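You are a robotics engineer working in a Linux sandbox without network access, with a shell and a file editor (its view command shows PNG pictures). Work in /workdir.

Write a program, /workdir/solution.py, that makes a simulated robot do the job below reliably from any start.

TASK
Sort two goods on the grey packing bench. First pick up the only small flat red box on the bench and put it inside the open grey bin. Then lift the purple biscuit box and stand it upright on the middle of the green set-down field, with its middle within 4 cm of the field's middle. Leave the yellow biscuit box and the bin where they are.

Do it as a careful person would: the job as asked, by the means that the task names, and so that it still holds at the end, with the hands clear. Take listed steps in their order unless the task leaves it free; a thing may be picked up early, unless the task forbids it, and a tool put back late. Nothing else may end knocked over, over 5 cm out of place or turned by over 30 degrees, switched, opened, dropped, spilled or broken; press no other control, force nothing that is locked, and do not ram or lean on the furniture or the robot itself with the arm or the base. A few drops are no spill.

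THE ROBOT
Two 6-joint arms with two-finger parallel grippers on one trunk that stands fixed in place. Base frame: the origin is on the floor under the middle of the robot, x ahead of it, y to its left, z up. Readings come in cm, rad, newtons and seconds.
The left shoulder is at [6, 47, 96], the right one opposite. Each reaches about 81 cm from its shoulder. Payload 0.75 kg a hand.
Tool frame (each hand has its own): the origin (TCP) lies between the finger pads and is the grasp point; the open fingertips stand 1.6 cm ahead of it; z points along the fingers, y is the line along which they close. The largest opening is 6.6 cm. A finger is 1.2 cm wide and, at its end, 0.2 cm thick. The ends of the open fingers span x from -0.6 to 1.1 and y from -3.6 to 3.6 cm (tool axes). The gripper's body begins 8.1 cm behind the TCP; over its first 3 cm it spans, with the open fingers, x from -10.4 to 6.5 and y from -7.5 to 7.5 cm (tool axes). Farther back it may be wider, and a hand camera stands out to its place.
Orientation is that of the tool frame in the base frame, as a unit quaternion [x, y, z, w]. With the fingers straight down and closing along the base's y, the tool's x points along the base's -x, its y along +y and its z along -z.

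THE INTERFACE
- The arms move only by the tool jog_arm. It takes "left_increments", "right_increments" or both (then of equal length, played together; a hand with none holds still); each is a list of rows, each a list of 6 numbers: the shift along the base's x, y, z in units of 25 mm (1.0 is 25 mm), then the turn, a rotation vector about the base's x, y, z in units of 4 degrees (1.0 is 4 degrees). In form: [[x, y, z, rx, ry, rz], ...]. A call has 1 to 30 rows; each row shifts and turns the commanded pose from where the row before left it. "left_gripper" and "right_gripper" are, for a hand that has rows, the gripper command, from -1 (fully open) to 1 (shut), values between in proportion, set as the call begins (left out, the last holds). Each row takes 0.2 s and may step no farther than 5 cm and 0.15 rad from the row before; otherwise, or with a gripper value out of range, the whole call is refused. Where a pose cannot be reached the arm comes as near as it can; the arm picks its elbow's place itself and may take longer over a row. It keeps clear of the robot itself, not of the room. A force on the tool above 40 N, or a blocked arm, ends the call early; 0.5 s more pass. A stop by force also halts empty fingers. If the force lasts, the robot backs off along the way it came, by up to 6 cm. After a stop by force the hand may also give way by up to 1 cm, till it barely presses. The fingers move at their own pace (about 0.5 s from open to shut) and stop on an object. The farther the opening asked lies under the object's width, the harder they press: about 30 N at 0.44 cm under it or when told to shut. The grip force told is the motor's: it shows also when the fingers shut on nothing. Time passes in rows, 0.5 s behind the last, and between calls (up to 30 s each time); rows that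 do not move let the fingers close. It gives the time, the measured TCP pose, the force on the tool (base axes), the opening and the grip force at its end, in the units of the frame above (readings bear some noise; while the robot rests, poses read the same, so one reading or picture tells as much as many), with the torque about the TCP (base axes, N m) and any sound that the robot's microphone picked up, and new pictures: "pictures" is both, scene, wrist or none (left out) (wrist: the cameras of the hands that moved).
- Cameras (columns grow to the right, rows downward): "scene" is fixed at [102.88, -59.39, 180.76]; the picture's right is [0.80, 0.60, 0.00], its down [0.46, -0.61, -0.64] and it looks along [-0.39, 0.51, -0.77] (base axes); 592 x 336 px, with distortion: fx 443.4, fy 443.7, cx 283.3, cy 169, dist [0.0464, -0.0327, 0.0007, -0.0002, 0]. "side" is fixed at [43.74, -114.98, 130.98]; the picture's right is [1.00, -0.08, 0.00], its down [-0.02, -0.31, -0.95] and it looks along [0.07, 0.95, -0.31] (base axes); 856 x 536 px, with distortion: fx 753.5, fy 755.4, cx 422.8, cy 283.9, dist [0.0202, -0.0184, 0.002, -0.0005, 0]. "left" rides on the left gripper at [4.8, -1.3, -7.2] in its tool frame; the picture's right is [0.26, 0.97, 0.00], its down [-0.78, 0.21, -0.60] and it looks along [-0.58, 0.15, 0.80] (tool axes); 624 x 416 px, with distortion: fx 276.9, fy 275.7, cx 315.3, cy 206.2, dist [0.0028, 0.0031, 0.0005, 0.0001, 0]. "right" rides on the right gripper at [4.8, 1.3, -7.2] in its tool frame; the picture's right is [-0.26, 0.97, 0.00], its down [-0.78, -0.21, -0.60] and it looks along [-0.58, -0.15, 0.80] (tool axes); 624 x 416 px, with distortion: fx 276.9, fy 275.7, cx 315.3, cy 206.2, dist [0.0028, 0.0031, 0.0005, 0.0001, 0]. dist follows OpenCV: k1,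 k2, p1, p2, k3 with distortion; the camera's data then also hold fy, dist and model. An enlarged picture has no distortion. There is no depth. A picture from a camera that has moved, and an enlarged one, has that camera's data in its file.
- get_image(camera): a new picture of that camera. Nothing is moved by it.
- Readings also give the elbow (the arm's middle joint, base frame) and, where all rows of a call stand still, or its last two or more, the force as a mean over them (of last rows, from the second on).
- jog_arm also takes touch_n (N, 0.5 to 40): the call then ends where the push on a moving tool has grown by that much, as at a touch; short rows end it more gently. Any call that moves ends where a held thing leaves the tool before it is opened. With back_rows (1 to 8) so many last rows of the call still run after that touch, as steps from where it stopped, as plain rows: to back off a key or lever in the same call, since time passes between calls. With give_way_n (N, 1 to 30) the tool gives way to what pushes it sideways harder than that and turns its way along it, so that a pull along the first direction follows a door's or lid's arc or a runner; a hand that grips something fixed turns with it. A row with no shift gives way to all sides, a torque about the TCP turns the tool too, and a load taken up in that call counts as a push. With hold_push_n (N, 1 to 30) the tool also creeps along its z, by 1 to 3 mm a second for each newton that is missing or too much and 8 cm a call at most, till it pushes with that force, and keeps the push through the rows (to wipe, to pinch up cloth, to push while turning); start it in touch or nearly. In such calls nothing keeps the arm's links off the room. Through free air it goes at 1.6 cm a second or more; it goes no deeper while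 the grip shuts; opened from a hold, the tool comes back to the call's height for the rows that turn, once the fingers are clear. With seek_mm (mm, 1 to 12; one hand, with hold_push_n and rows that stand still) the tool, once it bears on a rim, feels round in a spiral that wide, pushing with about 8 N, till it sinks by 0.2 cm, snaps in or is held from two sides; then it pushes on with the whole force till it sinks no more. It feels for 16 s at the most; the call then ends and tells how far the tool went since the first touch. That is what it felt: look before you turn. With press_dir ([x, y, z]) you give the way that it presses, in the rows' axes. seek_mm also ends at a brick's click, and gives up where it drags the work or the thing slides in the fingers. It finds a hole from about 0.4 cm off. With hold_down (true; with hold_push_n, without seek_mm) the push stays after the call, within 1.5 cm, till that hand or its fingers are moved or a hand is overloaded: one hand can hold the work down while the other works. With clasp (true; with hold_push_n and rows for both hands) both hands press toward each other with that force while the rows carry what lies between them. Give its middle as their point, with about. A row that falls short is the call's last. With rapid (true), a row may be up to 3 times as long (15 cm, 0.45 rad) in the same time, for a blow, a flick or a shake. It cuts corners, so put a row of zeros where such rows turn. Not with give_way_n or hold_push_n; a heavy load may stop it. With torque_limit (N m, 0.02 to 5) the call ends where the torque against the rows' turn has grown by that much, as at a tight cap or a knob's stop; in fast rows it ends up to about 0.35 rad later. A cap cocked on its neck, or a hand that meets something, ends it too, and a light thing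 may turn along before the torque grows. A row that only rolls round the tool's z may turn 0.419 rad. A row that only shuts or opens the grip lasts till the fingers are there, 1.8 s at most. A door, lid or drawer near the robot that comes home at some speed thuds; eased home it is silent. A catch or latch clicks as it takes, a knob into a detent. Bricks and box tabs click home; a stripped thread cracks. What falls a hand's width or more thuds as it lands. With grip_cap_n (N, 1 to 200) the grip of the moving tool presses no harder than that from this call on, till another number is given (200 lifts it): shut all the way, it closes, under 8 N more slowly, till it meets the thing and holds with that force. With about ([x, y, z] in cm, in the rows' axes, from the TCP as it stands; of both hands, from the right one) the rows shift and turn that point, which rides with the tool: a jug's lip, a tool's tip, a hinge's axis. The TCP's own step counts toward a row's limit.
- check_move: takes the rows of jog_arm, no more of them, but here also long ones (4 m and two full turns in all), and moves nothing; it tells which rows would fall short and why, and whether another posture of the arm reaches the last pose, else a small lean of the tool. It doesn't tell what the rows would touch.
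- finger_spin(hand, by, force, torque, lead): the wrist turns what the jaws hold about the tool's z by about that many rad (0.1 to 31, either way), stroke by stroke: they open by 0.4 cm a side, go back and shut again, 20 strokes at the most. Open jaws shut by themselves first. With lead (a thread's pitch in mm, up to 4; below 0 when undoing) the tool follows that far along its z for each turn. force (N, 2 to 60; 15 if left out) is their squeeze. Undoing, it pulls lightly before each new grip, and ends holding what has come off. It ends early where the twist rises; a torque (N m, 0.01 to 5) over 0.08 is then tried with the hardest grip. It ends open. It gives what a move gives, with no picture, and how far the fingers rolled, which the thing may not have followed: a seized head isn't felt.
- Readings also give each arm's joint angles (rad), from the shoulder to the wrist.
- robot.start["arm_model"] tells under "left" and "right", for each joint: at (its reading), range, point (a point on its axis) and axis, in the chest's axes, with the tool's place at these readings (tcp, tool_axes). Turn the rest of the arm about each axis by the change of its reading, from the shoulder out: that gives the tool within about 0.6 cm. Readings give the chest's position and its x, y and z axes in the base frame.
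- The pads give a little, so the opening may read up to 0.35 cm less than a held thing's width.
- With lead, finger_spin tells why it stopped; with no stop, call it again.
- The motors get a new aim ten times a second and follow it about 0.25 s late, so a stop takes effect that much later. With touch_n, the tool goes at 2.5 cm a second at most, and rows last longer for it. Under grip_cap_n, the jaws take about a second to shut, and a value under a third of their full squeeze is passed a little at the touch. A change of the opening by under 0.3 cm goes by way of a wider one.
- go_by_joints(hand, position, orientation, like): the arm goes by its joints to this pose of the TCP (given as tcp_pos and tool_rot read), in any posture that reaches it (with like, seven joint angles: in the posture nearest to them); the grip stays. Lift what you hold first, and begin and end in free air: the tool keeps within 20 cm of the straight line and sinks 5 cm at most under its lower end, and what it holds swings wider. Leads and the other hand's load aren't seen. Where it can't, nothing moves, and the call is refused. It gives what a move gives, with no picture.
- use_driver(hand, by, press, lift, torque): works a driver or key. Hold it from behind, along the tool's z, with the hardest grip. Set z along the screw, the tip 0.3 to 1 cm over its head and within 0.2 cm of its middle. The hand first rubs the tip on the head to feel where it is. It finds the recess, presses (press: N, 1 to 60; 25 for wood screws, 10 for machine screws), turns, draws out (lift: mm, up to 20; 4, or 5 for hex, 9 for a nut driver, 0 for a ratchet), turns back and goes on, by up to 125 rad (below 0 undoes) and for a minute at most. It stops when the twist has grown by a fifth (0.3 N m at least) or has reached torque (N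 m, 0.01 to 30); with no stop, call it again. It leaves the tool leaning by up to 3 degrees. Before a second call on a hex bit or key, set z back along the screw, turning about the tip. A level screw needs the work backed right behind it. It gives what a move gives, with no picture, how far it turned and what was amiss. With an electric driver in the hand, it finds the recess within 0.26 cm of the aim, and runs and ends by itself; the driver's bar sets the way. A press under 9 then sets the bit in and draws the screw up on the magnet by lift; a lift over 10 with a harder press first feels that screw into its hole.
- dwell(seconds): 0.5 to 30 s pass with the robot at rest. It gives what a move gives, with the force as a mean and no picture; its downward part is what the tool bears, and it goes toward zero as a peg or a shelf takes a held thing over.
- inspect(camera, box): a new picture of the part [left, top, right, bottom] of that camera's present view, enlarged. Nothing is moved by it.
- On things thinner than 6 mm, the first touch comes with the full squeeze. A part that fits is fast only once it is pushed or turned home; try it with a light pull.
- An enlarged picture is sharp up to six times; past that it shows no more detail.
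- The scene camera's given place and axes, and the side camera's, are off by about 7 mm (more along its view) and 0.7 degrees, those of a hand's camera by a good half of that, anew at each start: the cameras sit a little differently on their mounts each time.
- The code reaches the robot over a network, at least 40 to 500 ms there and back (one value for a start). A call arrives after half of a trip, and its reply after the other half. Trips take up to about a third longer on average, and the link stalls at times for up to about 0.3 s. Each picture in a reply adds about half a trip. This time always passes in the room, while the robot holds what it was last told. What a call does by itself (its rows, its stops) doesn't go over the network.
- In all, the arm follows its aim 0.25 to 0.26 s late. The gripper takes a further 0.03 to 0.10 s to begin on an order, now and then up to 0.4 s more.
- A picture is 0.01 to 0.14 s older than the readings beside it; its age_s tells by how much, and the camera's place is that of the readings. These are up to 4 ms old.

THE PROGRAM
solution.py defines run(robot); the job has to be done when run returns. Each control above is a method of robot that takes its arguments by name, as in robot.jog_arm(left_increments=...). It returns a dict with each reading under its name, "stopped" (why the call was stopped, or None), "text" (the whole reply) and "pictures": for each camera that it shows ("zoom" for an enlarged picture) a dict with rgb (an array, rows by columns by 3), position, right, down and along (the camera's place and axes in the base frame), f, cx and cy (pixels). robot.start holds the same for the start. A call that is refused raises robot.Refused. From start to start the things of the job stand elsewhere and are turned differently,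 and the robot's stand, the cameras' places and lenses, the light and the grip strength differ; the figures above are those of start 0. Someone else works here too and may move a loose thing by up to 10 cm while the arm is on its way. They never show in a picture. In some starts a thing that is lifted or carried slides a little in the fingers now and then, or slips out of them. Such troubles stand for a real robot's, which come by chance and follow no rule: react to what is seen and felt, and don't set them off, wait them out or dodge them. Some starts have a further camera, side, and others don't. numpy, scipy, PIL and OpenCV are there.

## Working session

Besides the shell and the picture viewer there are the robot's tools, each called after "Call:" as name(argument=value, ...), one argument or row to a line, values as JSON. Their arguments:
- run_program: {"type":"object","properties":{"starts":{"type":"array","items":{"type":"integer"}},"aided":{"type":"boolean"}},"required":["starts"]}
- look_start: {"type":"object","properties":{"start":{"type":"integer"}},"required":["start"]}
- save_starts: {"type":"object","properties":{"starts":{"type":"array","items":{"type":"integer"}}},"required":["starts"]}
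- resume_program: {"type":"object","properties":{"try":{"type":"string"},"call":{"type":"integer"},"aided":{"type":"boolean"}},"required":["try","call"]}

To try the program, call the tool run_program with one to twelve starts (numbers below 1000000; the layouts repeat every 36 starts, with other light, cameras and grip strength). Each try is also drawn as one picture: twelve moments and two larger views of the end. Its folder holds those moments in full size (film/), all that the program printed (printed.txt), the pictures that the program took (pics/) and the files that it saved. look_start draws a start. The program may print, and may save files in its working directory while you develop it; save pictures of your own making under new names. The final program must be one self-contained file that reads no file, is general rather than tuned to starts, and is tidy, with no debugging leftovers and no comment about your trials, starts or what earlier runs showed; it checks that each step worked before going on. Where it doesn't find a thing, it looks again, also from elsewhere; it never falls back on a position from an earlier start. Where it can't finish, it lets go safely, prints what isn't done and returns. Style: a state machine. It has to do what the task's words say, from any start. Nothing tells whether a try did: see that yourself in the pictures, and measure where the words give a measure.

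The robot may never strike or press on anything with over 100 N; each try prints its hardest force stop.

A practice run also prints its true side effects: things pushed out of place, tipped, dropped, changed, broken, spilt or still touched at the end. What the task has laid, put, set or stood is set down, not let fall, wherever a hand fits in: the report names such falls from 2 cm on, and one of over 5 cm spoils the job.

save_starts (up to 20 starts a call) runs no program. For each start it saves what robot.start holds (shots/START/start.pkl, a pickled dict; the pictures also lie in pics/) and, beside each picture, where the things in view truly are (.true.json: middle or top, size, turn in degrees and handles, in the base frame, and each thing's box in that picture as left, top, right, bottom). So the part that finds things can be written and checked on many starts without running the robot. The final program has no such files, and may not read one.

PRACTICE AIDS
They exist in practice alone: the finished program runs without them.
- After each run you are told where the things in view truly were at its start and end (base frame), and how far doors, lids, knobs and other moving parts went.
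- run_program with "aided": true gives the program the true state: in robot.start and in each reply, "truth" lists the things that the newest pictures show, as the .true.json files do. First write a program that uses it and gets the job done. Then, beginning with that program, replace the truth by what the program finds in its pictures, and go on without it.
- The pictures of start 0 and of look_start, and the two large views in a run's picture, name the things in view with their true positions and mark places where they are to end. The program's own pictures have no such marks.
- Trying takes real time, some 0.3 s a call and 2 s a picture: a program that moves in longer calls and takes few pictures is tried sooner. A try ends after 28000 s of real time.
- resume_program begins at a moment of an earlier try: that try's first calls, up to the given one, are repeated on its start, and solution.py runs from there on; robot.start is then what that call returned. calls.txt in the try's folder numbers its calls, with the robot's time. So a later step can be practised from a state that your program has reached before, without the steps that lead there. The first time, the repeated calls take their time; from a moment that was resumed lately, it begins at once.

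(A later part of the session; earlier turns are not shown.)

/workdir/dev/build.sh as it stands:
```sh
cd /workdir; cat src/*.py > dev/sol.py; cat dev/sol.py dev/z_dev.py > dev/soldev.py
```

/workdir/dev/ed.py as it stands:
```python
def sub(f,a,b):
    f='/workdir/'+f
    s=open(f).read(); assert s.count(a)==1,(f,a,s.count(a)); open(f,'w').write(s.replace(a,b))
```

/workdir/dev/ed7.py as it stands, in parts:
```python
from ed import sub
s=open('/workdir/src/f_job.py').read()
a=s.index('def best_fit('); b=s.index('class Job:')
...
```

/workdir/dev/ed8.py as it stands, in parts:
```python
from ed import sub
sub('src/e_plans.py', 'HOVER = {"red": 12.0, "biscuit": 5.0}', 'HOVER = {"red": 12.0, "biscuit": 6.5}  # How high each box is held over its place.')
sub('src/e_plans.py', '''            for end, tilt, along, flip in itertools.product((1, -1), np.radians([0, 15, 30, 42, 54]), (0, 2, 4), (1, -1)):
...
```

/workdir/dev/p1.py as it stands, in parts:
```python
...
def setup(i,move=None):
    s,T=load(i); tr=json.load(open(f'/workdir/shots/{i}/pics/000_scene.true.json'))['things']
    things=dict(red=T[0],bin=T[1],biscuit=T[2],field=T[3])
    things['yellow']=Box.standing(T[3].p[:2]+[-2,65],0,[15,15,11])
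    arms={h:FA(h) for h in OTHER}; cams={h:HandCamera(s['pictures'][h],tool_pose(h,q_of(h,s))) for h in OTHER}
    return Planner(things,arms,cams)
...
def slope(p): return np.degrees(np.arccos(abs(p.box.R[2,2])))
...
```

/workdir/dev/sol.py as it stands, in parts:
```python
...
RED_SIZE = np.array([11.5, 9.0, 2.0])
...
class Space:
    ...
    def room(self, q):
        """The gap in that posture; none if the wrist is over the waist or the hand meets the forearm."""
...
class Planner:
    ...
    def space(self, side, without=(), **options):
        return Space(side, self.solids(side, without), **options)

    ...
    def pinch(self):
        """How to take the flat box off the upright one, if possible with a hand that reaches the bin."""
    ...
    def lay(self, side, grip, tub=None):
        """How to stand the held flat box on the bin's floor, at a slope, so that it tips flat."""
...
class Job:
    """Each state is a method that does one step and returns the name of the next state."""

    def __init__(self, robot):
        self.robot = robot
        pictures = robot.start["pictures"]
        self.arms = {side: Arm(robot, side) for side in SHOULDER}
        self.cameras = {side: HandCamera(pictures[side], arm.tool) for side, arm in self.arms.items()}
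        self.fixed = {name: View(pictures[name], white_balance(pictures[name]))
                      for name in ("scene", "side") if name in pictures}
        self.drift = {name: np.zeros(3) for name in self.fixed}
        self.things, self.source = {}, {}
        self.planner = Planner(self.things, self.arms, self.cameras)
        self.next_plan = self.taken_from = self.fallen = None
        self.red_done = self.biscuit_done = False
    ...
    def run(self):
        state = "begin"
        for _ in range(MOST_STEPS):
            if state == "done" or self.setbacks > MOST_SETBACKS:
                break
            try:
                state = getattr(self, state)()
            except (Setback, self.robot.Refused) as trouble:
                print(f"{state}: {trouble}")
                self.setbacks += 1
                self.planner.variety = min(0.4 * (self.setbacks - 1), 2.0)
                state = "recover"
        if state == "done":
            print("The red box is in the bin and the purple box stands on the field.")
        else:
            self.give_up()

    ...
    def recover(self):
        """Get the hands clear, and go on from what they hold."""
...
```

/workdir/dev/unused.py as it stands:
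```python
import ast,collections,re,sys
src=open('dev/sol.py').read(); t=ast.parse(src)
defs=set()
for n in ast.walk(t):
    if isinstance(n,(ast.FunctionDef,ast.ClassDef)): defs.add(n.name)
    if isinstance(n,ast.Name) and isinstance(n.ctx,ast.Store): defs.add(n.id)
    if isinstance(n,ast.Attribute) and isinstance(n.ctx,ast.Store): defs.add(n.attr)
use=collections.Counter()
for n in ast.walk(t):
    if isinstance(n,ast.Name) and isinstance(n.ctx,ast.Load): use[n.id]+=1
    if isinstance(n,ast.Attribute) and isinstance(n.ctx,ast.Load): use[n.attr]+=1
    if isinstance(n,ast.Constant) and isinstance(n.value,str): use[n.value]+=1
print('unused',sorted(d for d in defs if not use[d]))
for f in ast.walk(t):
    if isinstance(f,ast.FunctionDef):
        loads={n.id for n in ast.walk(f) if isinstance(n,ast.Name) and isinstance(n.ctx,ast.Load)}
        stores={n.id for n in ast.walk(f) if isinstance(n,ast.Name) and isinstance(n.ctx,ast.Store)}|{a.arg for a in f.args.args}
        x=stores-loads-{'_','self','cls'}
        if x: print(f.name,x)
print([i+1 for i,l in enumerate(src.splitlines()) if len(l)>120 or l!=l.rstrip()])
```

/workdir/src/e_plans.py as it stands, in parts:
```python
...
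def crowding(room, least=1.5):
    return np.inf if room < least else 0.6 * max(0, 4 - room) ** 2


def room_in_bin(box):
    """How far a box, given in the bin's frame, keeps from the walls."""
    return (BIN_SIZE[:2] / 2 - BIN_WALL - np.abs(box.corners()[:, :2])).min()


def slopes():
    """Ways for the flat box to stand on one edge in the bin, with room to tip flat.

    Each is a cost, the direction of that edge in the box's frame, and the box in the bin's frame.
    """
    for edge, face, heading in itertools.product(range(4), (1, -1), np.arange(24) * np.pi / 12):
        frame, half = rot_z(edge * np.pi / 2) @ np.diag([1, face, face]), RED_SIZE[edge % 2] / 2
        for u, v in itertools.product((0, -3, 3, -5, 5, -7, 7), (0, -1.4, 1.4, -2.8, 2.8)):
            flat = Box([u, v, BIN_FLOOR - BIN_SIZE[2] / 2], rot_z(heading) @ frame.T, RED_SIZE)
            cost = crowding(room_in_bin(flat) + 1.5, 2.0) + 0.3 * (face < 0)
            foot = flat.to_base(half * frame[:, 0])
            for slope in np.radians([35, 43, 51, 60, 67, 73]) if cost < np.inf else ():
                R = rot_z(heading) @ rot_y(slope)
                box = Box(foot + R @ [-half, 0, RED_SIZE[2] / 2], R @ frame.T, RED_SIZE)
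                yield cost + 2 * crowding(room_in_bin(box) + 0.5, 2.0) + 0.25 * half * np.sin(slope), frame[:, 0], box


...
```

View /workdir/runs/025_start287/film.png

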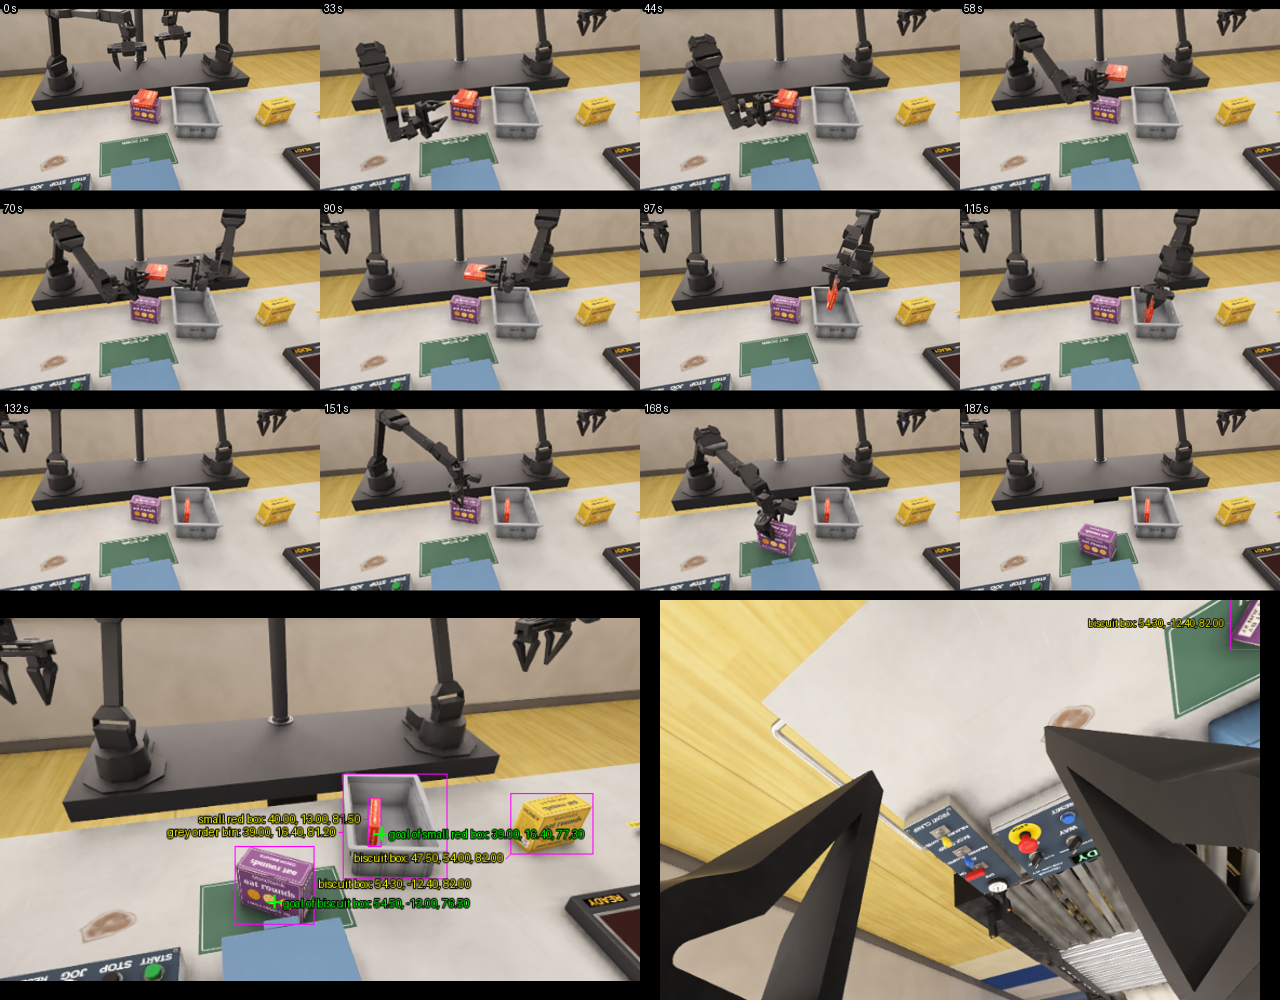

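```bash
cd /workdir && sed -n '/STATE pass_red/,/STATE grip_biscuit/p' runs/025_start287/trace.txt | cut -c1-200 | tail -52
```

```text
   #31 70 l n14 at [ 36.3    8.72 102.34] err [-0.04 -0.07 -0.02] dq [-2 -1  1 -1 -3 -7] way -+---- F [-11.2, 8.0, 3.0] o 6.58
  refit #32 left ['red'] [ 33.96   0.75 102.66] yaw 165 tilt 6.5 d [-0.39 -0.73 -0.34] match [1.] [75] mount [-0.32 -0.07  0.41]
   #33 71 l n1 at [ 35.81   7.98 101.7 ] err [-0.06 -0.09 -0.22] dq [-2  6 -4  5  1 -1] way -++--+ F [2.1, 0.0, 4.8] o 6.58
  refit #34 left ['red'] [ 34.14   0.52 102.54] yaw 165 tilt 6.9 d [ 0.18 -0.23 -0.12] match [1.] [75] mount [-0.32 -0.07  0.41]
   #35 74 l n8 at [ 35.1    3.74 102.43] err [0.15 0.04 0.23] dq [ 3 -3 -5  3 -1  4] way -+---- F [-11.6, 8.3, 2.0] o 6.58
   #36 74 l n1 at [ 34.91   3.67 102.1 ] err [-0.04 -0.03 -0.11] dq [-1  1  2 -2 -1 -1] way -++-+- F [3.2, -0.6, 5.3] o 6.58
   #38 fingers left 0.0 1.86 25.5
   #39 fingers right 6.6 6.58 0.0
   #40 83 r n8 at [ 38.11 -10.06  99.92] err [ 0.05  0.02 -0.17] dq [ 0  2 -3 -6 -3  2] way -+--++ F [-15.1, -6.1, 2.4] o 6.58
   #42 91 r n32 at [ 27.97 -53.81 113.58] err [-0.05  0.   -0.13] dq [ 2 -2  6 -3 -3  0] way --+--- F [9.7, -1.0, 8.5] o 6.58
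  hold #43 red  d [0.01 0.01 0.01] [0.12 1.67 0.14] [1.] [28] o 1.86 down [-0.08  0.99 -0.1 ]
STATE route_red #43 t=91
  find_bin #44 [39.12 16.54 81.25] yaw 166 tilt 0.0 q 0.82
  plan lay left cost 1.1 at [41.51 14.1  84.77] z [-0.04 -0.29 -0.96] grip [ 0.09 -3.31  0.02] [-0.03  1.   -0.  ] box [41.37 13.16 81.6 ] yaw 166 tilt 73.0
STATE lay_red #44 t=91
   #45 96 l n15 at [41.53 14.16 96.73] err [ 0.02  0.06 -0.04] dq [ 2  0  2 -3 -1  3] way -+-++- F [-14.6, 11.2, 0.5] o 1.89
  hold #46 red  d [ 0.09  0.01 -0.02] [ 0.07  0.55 -0.01] [1.] [28] o 1.89 down [0.03 0.29 0.96]
  find_bin #47 [39.12 16.54 81.25] yaw 166 tilt 0.0 q 0.83
  reframe scene [-0.84  0.37 -0.  ] now [-1.72  0.15  0.  ]
  compare_load #48 scene [(0.86, 54), (0.36, 25), (0.9, 56), (0.77, 48), (0.91, 58)]
   #49 100 l n4 at [40.7  14.62 95.43] err [-0.03  0.18 -0.33] dq [2 4 4 3 2 5] way --++-+ F [17.1, -12.5, -0.1] o 1.89
   #50 101 l n1 at [40.7  14.32 95.15] err [-0.03 -0.12 -0.02] dq [-1 -1  4 -4 -8  2] way -++--+ F [2.9, -1.1, 4.7] o 1.89
   #51 102 l n1 at [40.92 14.59 94.42] err [ 0.19  0.15 -0.17] dq [ 6  6 -4 -2  4  5] way ++++-+ F [2.0, -1.3, 6.6] o 1.89
   #52 102 l n1 at [40.76 14.52 93.99] err [ 0.03  0.08 -0.02] dq [2 1 0 0 2 0] way -+++-+ F [3.5, -1.1, 6.6] o 1.89
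   #53 103 l n1 at [40.7  14.38 93.47] err [-0.03 -0.06  0.04] dq [-1  0  0  0 -1 -5] way -++--+ F [2.5, -1.0, 5.7] o 1.88
   #54 104 l n1 at [40.62 14.46 92.85] err [-0.11  0.02 -0.  ] dq [ 0 -2  3 -2  1  2] way +++--+ F [2.4, -1.2, 5.6] o 1.88
   #55 105 l n1 at [40.67 14.43 92.34] err [-0.06 -0.01  0.07] dq [ 0 -1  0 -1  3  1] way +++--+ F [2.3, -2.4, 5.9] o 1.88
   #56 106 l n1 at [40.78 14.46 91.66] err [ 0.05  0.02 -0.04] dq [ 2  3 -3 -2  3  3] way +++--+ F [2.2, -1.9, 6.5] o 1.88
   #57 107 l n1 at [40.88 14.41 91.11] err [ 0.15 -0.04 -0.  ] dq [ 2  3 -5 -1  1 -1] way -++--+ F [2.8, -1.4, 5.1] o 1.88
   #58 108 l n1 at [40.77 14.49 90.52] err [ 0.04  0.05 -0.02] dq [ 2  0  1 -1 -1  1] way -++--+ F [1.9, -1.2, 5.8] o 1.88
   #59 108 l n1 at [40.65 14.42 90.05] err [-0.08 -0.03  0.09] dq [-1 -3  1  0  1 -3] way -++--+ F [2.6, -1.0, 5.7] o 1.88
   #60 109 l n1 at [40.67 14.38 89.44] err [-0.06 -0.06  0.07] dq [-3 -1 -2  5  2 -8] way +++--+ F [1.9, -2.6, 5.6] o 1.88
   #61 110 l n1 at [40.79 14.5  88.76] err [ 0.06  0.06 -0.03] dq [  0  -3   6   4 -10   1] way +++--+ F [1.9, -2.5, 5.6] o 1.88
   #62 111 l n1 at [40.73 14.5  88.09] err [ 0.    0.06 -0.13] dq [ 2  2  1 -2  0  4] way +++--+ F [1.3, -1.8, 5.9] o 1.88
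   #63 112 l n1 at [40.68 14.42 87.59] err [-0.05 -0.02 -0.04] dq [-1  0  1  1 -1 -2] way -++--+ F [3.0, -1.6, 6.1] o 1.88
   #64 113 l n1 at [40.7  14.37 87.16] err [-0.03 -0.07  0.11] dq [-1 -1 -3  0  4  1] way +++--+ F [2.5, -1.6, 6.0] o 1.88
   #65 114 l n1 at [40.77 14.47 86.49] err [0.04 0.03 0.02] dq [ 2  1 -2 -1  3  5] way +++--+ F [2.1, -2.1, 5.6] o 1.88
   #66 114 l n1 at [40.71 14.35 85.89] err [-0.02 -0.09  0.  ] dq [-1  1 -2 -1  1 -1] way -++--+ F [3.6, -2.2, 5.8] o 1.88
   #67 115 l n1 at [40.81 14.45 85.32] err [0.08 0.01 0.01] dq [ 2  2 -5  0  4  3] way +++--+ F [2.4, -1.6, 6.2] o 1.88
   #68 116 l n1 at [40.91 14.41 85.22] err [ 0.18 -0.03  0.48] dq [ 2 -8 -5  2  5  0] way -++--+ F [5.8, -1.8, 14.3] o 1.88
   #69 117 l n1 at [40.9  14.4  85.13] err [ 0.17 -0.05  0.4 ] dq [ 2 -8 -1 -1 -2  2] way -++--+ F [6.8, -2.2, 18.6] o 1.89
   #70 118 l n1 at [40.96 14.37 85.23] err [ 0.05 -0.03  0.1 ] dq [ 0 -2  0  0 -2  0] way -++--+ F [5.3, -2.6, 9.4] o 1.89
  feel 10.617986038671578
   #71 fingers left 3.8 3.77 0.0
   #72 123 l n12 at [40.94 15.76 89.89] err [-0.01 -0.11  0.07] dq [-2  2 -6  0  6  2] way +--++- F [1.8, -1.7, -9.0] o 3.77
   #73 126 l n10 at [40.98 15.78 98.87] err [ 0.04  0.02 -0.02] dq [ 1  0  1 -1 -2  1] way +--++- F [-1.2, 0.2, -9.3] o 3.77
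   #74 fingers left 6.6 6.55 0.1
STATE survey #74 t=128
   #75 132 l n18 at [ 27.79  53.75 113.54] err [-0.23 -0.06 -0.18] dq [ 2 -7 11 -2 -1  3] way +-++++ F [11.3, 2.0, 7.3] o 6.55
  goods #79 scene {'biscuit': '[32.95 -5.32 82.  ] yaw 63 tilt 0.0'}
  find_bin #79 [38.34 17.06 81.25] yaw 167 tilt 0.0 q 0.93
STATE grip_biscuit #79 t=132
```

```bash
cd /workdir && for f in runs/02[2-5]_*/trace.txt; do echo -n "$(basename $(dirname $f) | cut -d_ -f2 | sed s/start//):"; grep -B1 "STATE lay_red" $f | grep -E "plan lay" | tail -1 | sed -E 's/.*cost ([0-9.]+).*tilt ([0-9.]+)/\1,\2/' | tr '\n' ' '; done; echo; sed -n '/STATE grip_biscuit/,$p' runs/025_start265/trace.txt | cut -c1-200 | grep -v "^   #" | head -24
```

```text
144:146:149:150:1.1,73.0 152:1.1,73.0 153:1.2,60.0 154:157:1.5,73.0 163:2.9,60.0 172:1.5,60.0 174:1.1,67.0 175:1.2,60.0 181:183:1.2,60.0 184:1.1,73.0 185:187:1.1,73.0 191:192:1.6,67.0 193:1.1,73.0 194:1.2,60.0 195:1.2,60.0 196:197:1.2,60.0 232:2.0,73.0 234:1.1,73.0 236:1.4,60.0 237:1.2,60.0 238:1.4,73.0 239:1.3,67.0 240:1.2,60.0 241:1.2,60.0 242:1.3,60.0 243:2.8,51.0 245:1.2,60.0 248:1.2,60.0 252:254:257:261:1.3,60.0 262:265:1.1,73.0 266:1.2,60.0 280:1.5,60.0 283:1.2,60.0 285:1.2,60.0 286:287:1.1,73.0 
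STATE grip_biscuit #83 t=146
  plan move_biscuit right cost 1.8 at [29.77  4.16 84.5 ] z [ 0.24 -0.08 -0.97] grip [0.  0.  2.5] [-0.26  0.   -0.97] box [29.77  4.16 82.  ] yaw 161 tilt 0.0
  plan move_biscuit right cost 0.5 at [ 55.15 -24.43  84.5 ] z [ 0.26 -0.   -0.97] grip [0.  0.  2.5] [-0.26  0.   -0.97] box [ 55.15 -24.43  82.  ] yaw 180 tilt 0.0
  refit #85 right ['biscuit'] [29.99 11.04 84.32] yaw 161 tilt 2.3 d [0.23 6.89 2.32] match [0.68] [67] mount [-0.47 -0.29  0.18]
  compare_cameras #86 [0.] [0]
grip_biscuit: there is no room to look at the box
STATE recover #86 t=162
STATE survey #90 t=175
  goods #94 scene {'biscuit': '[29.04 13.59 82.  ] yaw -24 tilt 0.0'}
  find_bin #94 [40.15 28.27 81.25] yaw 132 tilt 0.0 q 0.85
STATE grip_biscuit #94 t=175
  plan move_biscuit left cost 0.6 at [27.21 14.4  84.5 ] z [ 0.24 -0.11 -0.97] grip [-2.   0.   2.5] [ 0.26  0.   -0.97] box [29.04 13.59 82.  ] yaw -24 tilt 0.0
  plan move_biscuit left cost 1.1 at [31.42 -1.43 84.5 ] z [ 0.22 -0.13 -0.97] grip [-2.   0.   2.5] [ 0.26  0.   -0.97] box [33.15 -2.43 82.  ] yaw -30 tilt 0.0
  refit #96 left ['biscuit'] [30.14 14.14 82.76] yaw -32 tilt 4.5 d [1.11 0.55 0.76] match [0.92] [122] mount [ 0.5   0.02 -0.39]
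  reframe scene [0.66 0.33 0.46] now [ 2.21 -0.5   0.  ]
  compare_cameras #97 [0.94] [117]
  refit #100 left ['biscuit'] [29.54 14.48 82.06] yaw -33 tilt 5.3 d [-0.6   0.34 -0.7 ] match [0.99] [81] mount [ 0.5   0.02 -0.39]
  refit #102 left ['biscuit'] [29.54 14.25 82.2 ] yaw -33 tilt 6.0 d [-0.   -0.23  0.14] match [0.99] [122] mount [ 0.5   0.02 -0.39]
  refit #105 left ['biscuit'] [29.6  14.23 82.23] yaw -33 tilt 6.5 d [ 0.06 -0.02  0.02] match [0.99] [121] mount [ 0.5   0.02 -0.39]
  feel None
STATE check_lift #115 t=228
  hold #116 biscuit  d [0.37 0.01 0.16] [0.25 1.14 1.66] [0.9] [65] o 5.86 down [ 0.31 -0.09  0.95]
STATE stand_biscuit #116 t=228
  plan stand left cost 0.2 at [32.29 -1.28 84.71] z [ 0.24 -0.13 -0.96] grip [-1.74 -0.05  2.71] [ 0.28  0.   -0.96] box [33.81 -2.1  82.  ] yaw -30 tilt 0.0
```

```bash
cd /workdir/dev && cat > ed10.py <<'EOF'
from ed import sub
sub('src/e_plans.py', '''                yield cost + 2 * crowding(room_in_bin(box) + 0.5, 2.0) + 0.25 * half * np.sin(slope), frame[:, 0], box
''', '''                balance = np.arctan2(half, RED_SIZE[2] / 2)
                steepness = 0.25 * half * np.sin(slope) + 9 * max(0, slope - balance + 0.23)
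                yield cost + steepness + 2 * crowding(room_in_bin(box) + 0.5, 2.0), frame[:, 0], box
''')
EOF
python ed10.py; cd ..; sh dev/build.sh; cd dev; (timeout 570 python p1.py $(seq 0 17) > /tmp/p1a.txt 2>&1 &) ; timeout 570 python p1.py $(seq 18 35) > /tmp/p1b.txt 2>&1; while pgrep -f "p1.py 0" >/dev/null; do sleep 3; done; cat /tmp/p1a.txt /tmp/p1b.txt | cut -d'|' -f1
```

```text
 0 r 3.9 hd   0 p[-3.5  0. ] pass 0.1 5.7 [ 37.   0. 100.] hd 135 p[ 3. -0.] lay l 4.6 sl 73 room 3.9 hand 2.2 el 0.94 
 1 r 3.9 hd 180 p[ 3.5 -0. ] pass 0.1 1.7 [ 37.   0. 100.] hd   0 p[-3.  0.] lay l 1.3 sl 60 room 3.9 hand 3.9 el 1.15 
 2 r 5.4 hd -45 p[-4.   2.5] pass 0.2 6.0 [ 44.  14. 106.] hd 155 p[ 3. -0.] lay l 4.9 sl 60 room 3.9 hand 2.0 el 0.80 
 3 r 4.1 hd 180 p[ 3.5 -0. ] pass 0.1 1.6 [ 44.  14. 106.] hd   0 p[-3.  0.] lay l 1.2 sl 60 room 3.9 hand 4.1 el 1.51 
 4 r 4.2 hd 165 p[ 3.6 -0. ] pass 0.1 1.7 [ 44. -14. 100.] hd   0 p[-3.  0.] lay l 1.2 sl 60 room 3.9 hand 5.5 el 1.35 
 5 r 3.8 hd   0 p[-3.5  0. ] pass 0.3 5.4 [ 44.  14. 106.] hd 180 p[ 3. -0.] lay l 4.9 sl 60 room 3.9 hand 2.9 el 0.89 
 6 r 4.6 hd-150 p[3.8 2.5] pass 0.2 1.7 [ 37.   0. 106.] hd   0 p[-3.  0.] lay l 1.2 sl 60 room 3.9 hand 5.5 el 1.83 
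 7 r 4.3 hd  15 p[-3.6  0. ] pass 0.1 1.6 [ 30.   0. 100.] hd 180 p[ 3. -0.] lay l 1.3 sl 60 room 3.9 hand 3.9 el 1.25 
 8 r 6.5 hd -60 p[-4.1  0. ] pass 0.2 1.8 [ 44.   0. 106.] hd 180 p[ 3. -0.] lay l 1.2 sl 60 room 3.9 hand 5.5 el 1.14 
 9 r 3.9 hd   0 p[-3.5  0. ] pass 0.1 1.6 [ 37.  14. 100.] hd 180 p[ 3. -0.] lay l 1.2 sl 60 room 3.9 hand 5.5 el 1.37 
10 r 4.3 hd 165 p[ 3.6 -0. ] pass 0.2 5.9 [ 44.   0. 106.] hd -25 p[-3.  0.] lay l 5.5 sl 60 room 3.9 hand 2.0 el 0.77 
11 r 5.0 hd 150 p[ 3.8 -2.5] pass 0.2 1.7 [ 44.  14. 106.] hd   0 p[-3.  0.] lay l 1.2 sl 60 room 3.9 hand 5.5 el 1.76 
12 l 3.2 hd -15 p[-3.8  0. ] lay l 2.1 sl 60 room 3.9 hand 4.2 el 0.93 
13 r 4.3 hd  15 p[-3.6  0. ] pass 0.1 1.7 [ 37.   0. 100.] hd 180 p[ 3. -0.] lay l 1.3 sl 67 room 3.9 hand 4.9 el 1.52 
14 l 1.7 hd 180 p[ 3.5 -0. ] lay l 1.2 sl 60 room 3.9 hand 4.1 el 1.15 
15 l 4.7 hd 165 p[ 3.6 -2.5] lay l 1.5 sl 67 room 3.9 hand 3.5 el 1.50 
16 l 6.2 hd-120 p[4.1 2.5] pass 0.1 20.4 [ 30.   0. 100.] hd  90 p[-0.  -1.7] NO LAY 
17 l 3.3 hd 180 p[3.5 2.5] lay l 1.2 sl 60 room 3.9 hand 4.2 el 1.26 
18 r 3.8 hd   0 p[-3.5  0. ] pass 0.3 1.8 [ 44.  14. 106.] hd 180 p[ 3. -0.] lay l 1.2 sl 60 room 3.9 hand 5.1 el 1.54 
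19 r 4.1 hd   0 p[-3.5  0. ] pass 0.3 1.7 [ 44.  14. 100.] hd 180 p[ 3. -0.] lay l 1.2 sl 60 room 3.9 hand 5.5 el 1.37 
20 r 3.8 hd 180 p[ 3.5 -0. ] pass 0.2 2.1 [ 44.   0. 100.] hd   0 p[-3.  0.] lay l 1.6 sl 60 room 3.9 hand 3.7 el 0.99 
21 l 2.3 hd   0 p[-3.5  0. ] lay l 1.3 sl 60 room 3.9 hand 5.8 el 1.85 
22 r 3.9 hd   0 p[-3.5  0. ] pass 0.1 2.0 [ 30.   0. 100.] hd 155 p[ 3. -0.] lay l 1.4 sl 67 room 3.9 hand 3.9 el 1.30 
23 l 3.7 hd  30 p[-3.9  0. ] lay l 1.4 sl 67 room 3.9 hand 3.8 el 1.93 
24 r 4.2 hd -15 p[-3.6  0. ] pass 0.2 1.7 [ 44.  14. 106.] hd 180 p[ 3. -0.] lay l 1.2 sl 60 room 3.9 hand 5.5 el 1.56 
25 r 4.3 hd -15 p[-3.6  0. ] pass 0.1 1.6 [ 44.  14. 106.] hd 180 p[ 3. -0.] lay l 1.2 sl 60 room 3.9 hand 3.9 el 1.26 
26 l 1.7 hd   0 p[-3.6  0. ] lay l 1.3 sl 60 room 3.9 hand 5.8 el 1.52 
27 l 3.7 hd-165 p[3.6 2.5] lay l 1.9 sl 67 room 3.9 hand 3.5 el 1.08 
28 r 5.4 hd -45 p[-4.   2.5] pass 0.1 2.2 [ 44. -14. 100.] hd 180 p[ 3. -0.] lay l 1.7 sl 60 room 3.9 hand 3.7 el 0.97 
29 l 3.9 hd 180 p[3.5 2.5] lay l 1.2 sl 60 room 3.9 hand 4.2 el 1.54 
30 r 4.2 hd -15 p[-3.6  0. ] pass 0.2 1.7 [ 44.  14. 106.] hd 180 p[ 3. -0.] lay l 1.2 sl 60 room 3.9 hand 3.9 el 1.95 
31 r 3.9 hd   0 p[-3.5  0. ] pass 0.1 1.6 [ 37.  14. 100.] hd 180 p[ 3. -0.] lay l 1.2 sl 60 room 3.9 hand 5.5 el 1.75 
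32 r 3.9 hd 180 p[ 3.5 -0. ] pass 0.2 1.7 [ 37.  14. 100.] hd   0 p[-3.  0.] lay l 1.2 sl 60 room 3.9 hand 5.5 el 1.43 
33 r 3.8 hd   0 p[-3.5  0. ] pass 0.2 1.7 [ 37.   0. 106.] hd 180 p[ 3. -0.] lay l 1.2 sl 60 room 3.9 hand 5.5 el 1.35 
34 r 3.8 hd 180 p[ 3.5 -0. ] pass 0.2 2.3 [ 44.   0. 100.] hd   0 p[-3.  0.] lay l 1.8 sl 51 room 3.1 hand 3.9 el 0.91 
35 r 4.7 hd 150 p[ 3.8 -2.5] pass 0.2 1.7 [ 44.  14. 106.] hd   0 p[-3.  0.] lay l 1.3 sl 60 room 3.9 hand 5.5 el 1.76 
```

```bash
cd /workdir/dev && cat > ed11.py <<'EOF'
from ed import sub
sub('src/f_job.py', '''            except (Setback, self.robot.Refused) as trouble:
                print(f"{state}: {trouble}")
''', '''            except Exception as trouble:  # Whatever has gone wrong, the hands must be got clear.
                print(f"{state}: {trouble}")
''')
sub('src/f_job.py', '''            except (Setback, self.robot.Refused) as trouble:
                print(f"give_up: {trouble}")
''', '''            except Exception as trouble:
                print(f"give_up: {trouble}")
''')
sub('src/f_job.py', '''    """Each state is a method that does one step and returns the name of the next state."""
''', '''    """Each state is a method that does one step and returns the name of the next state.

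    begin, survey, pinch_red, check_lift, route_red, (pass_red, route_red,) lay_red, survey,
    grip_biscuit, check_lift, stand_biscuit, survey, done. A setback leads to recover.
    """
''')
EOF
python ed11.py; cd ..; sh dev/build.sh; python dev/unused.py; cd dev; python - <<'EOF'
from p1 import *
P=setup(16); pk=P.pinch(); lay=P.lay(pk.side,pk.grip); print(pk.side,lay.cost,slope(lay),P.space(lay.side,['red','arm'],opening=3.8).room(lay.q))
EOF
cd ..; cp dev/sol.py solution.py; cp dev/sol.py dev/sol026.py; grep -nE "open\(|pickle|truth|import " solution.py; python -c "import solution"
```

```text
unused ['_', '__matmul__']
_learn_mount {'evidence'}
[]
left 3.7413550213644067 73.0 2.7202680417496503
8:import itertools
9:from collections import namedtuple
11:import cv2
12:import numpy as np
13:from scipy.spatial.transform import Rotation
866:    def open(self, opening=OPEN):
1492:            arm.open(RED_RELEASE)
1495:            arm.open()
1498:            arm.open()
1524:        arm.open()
1529:            arm.open()
1598:        giver.open()
1651:                arm.open()
```

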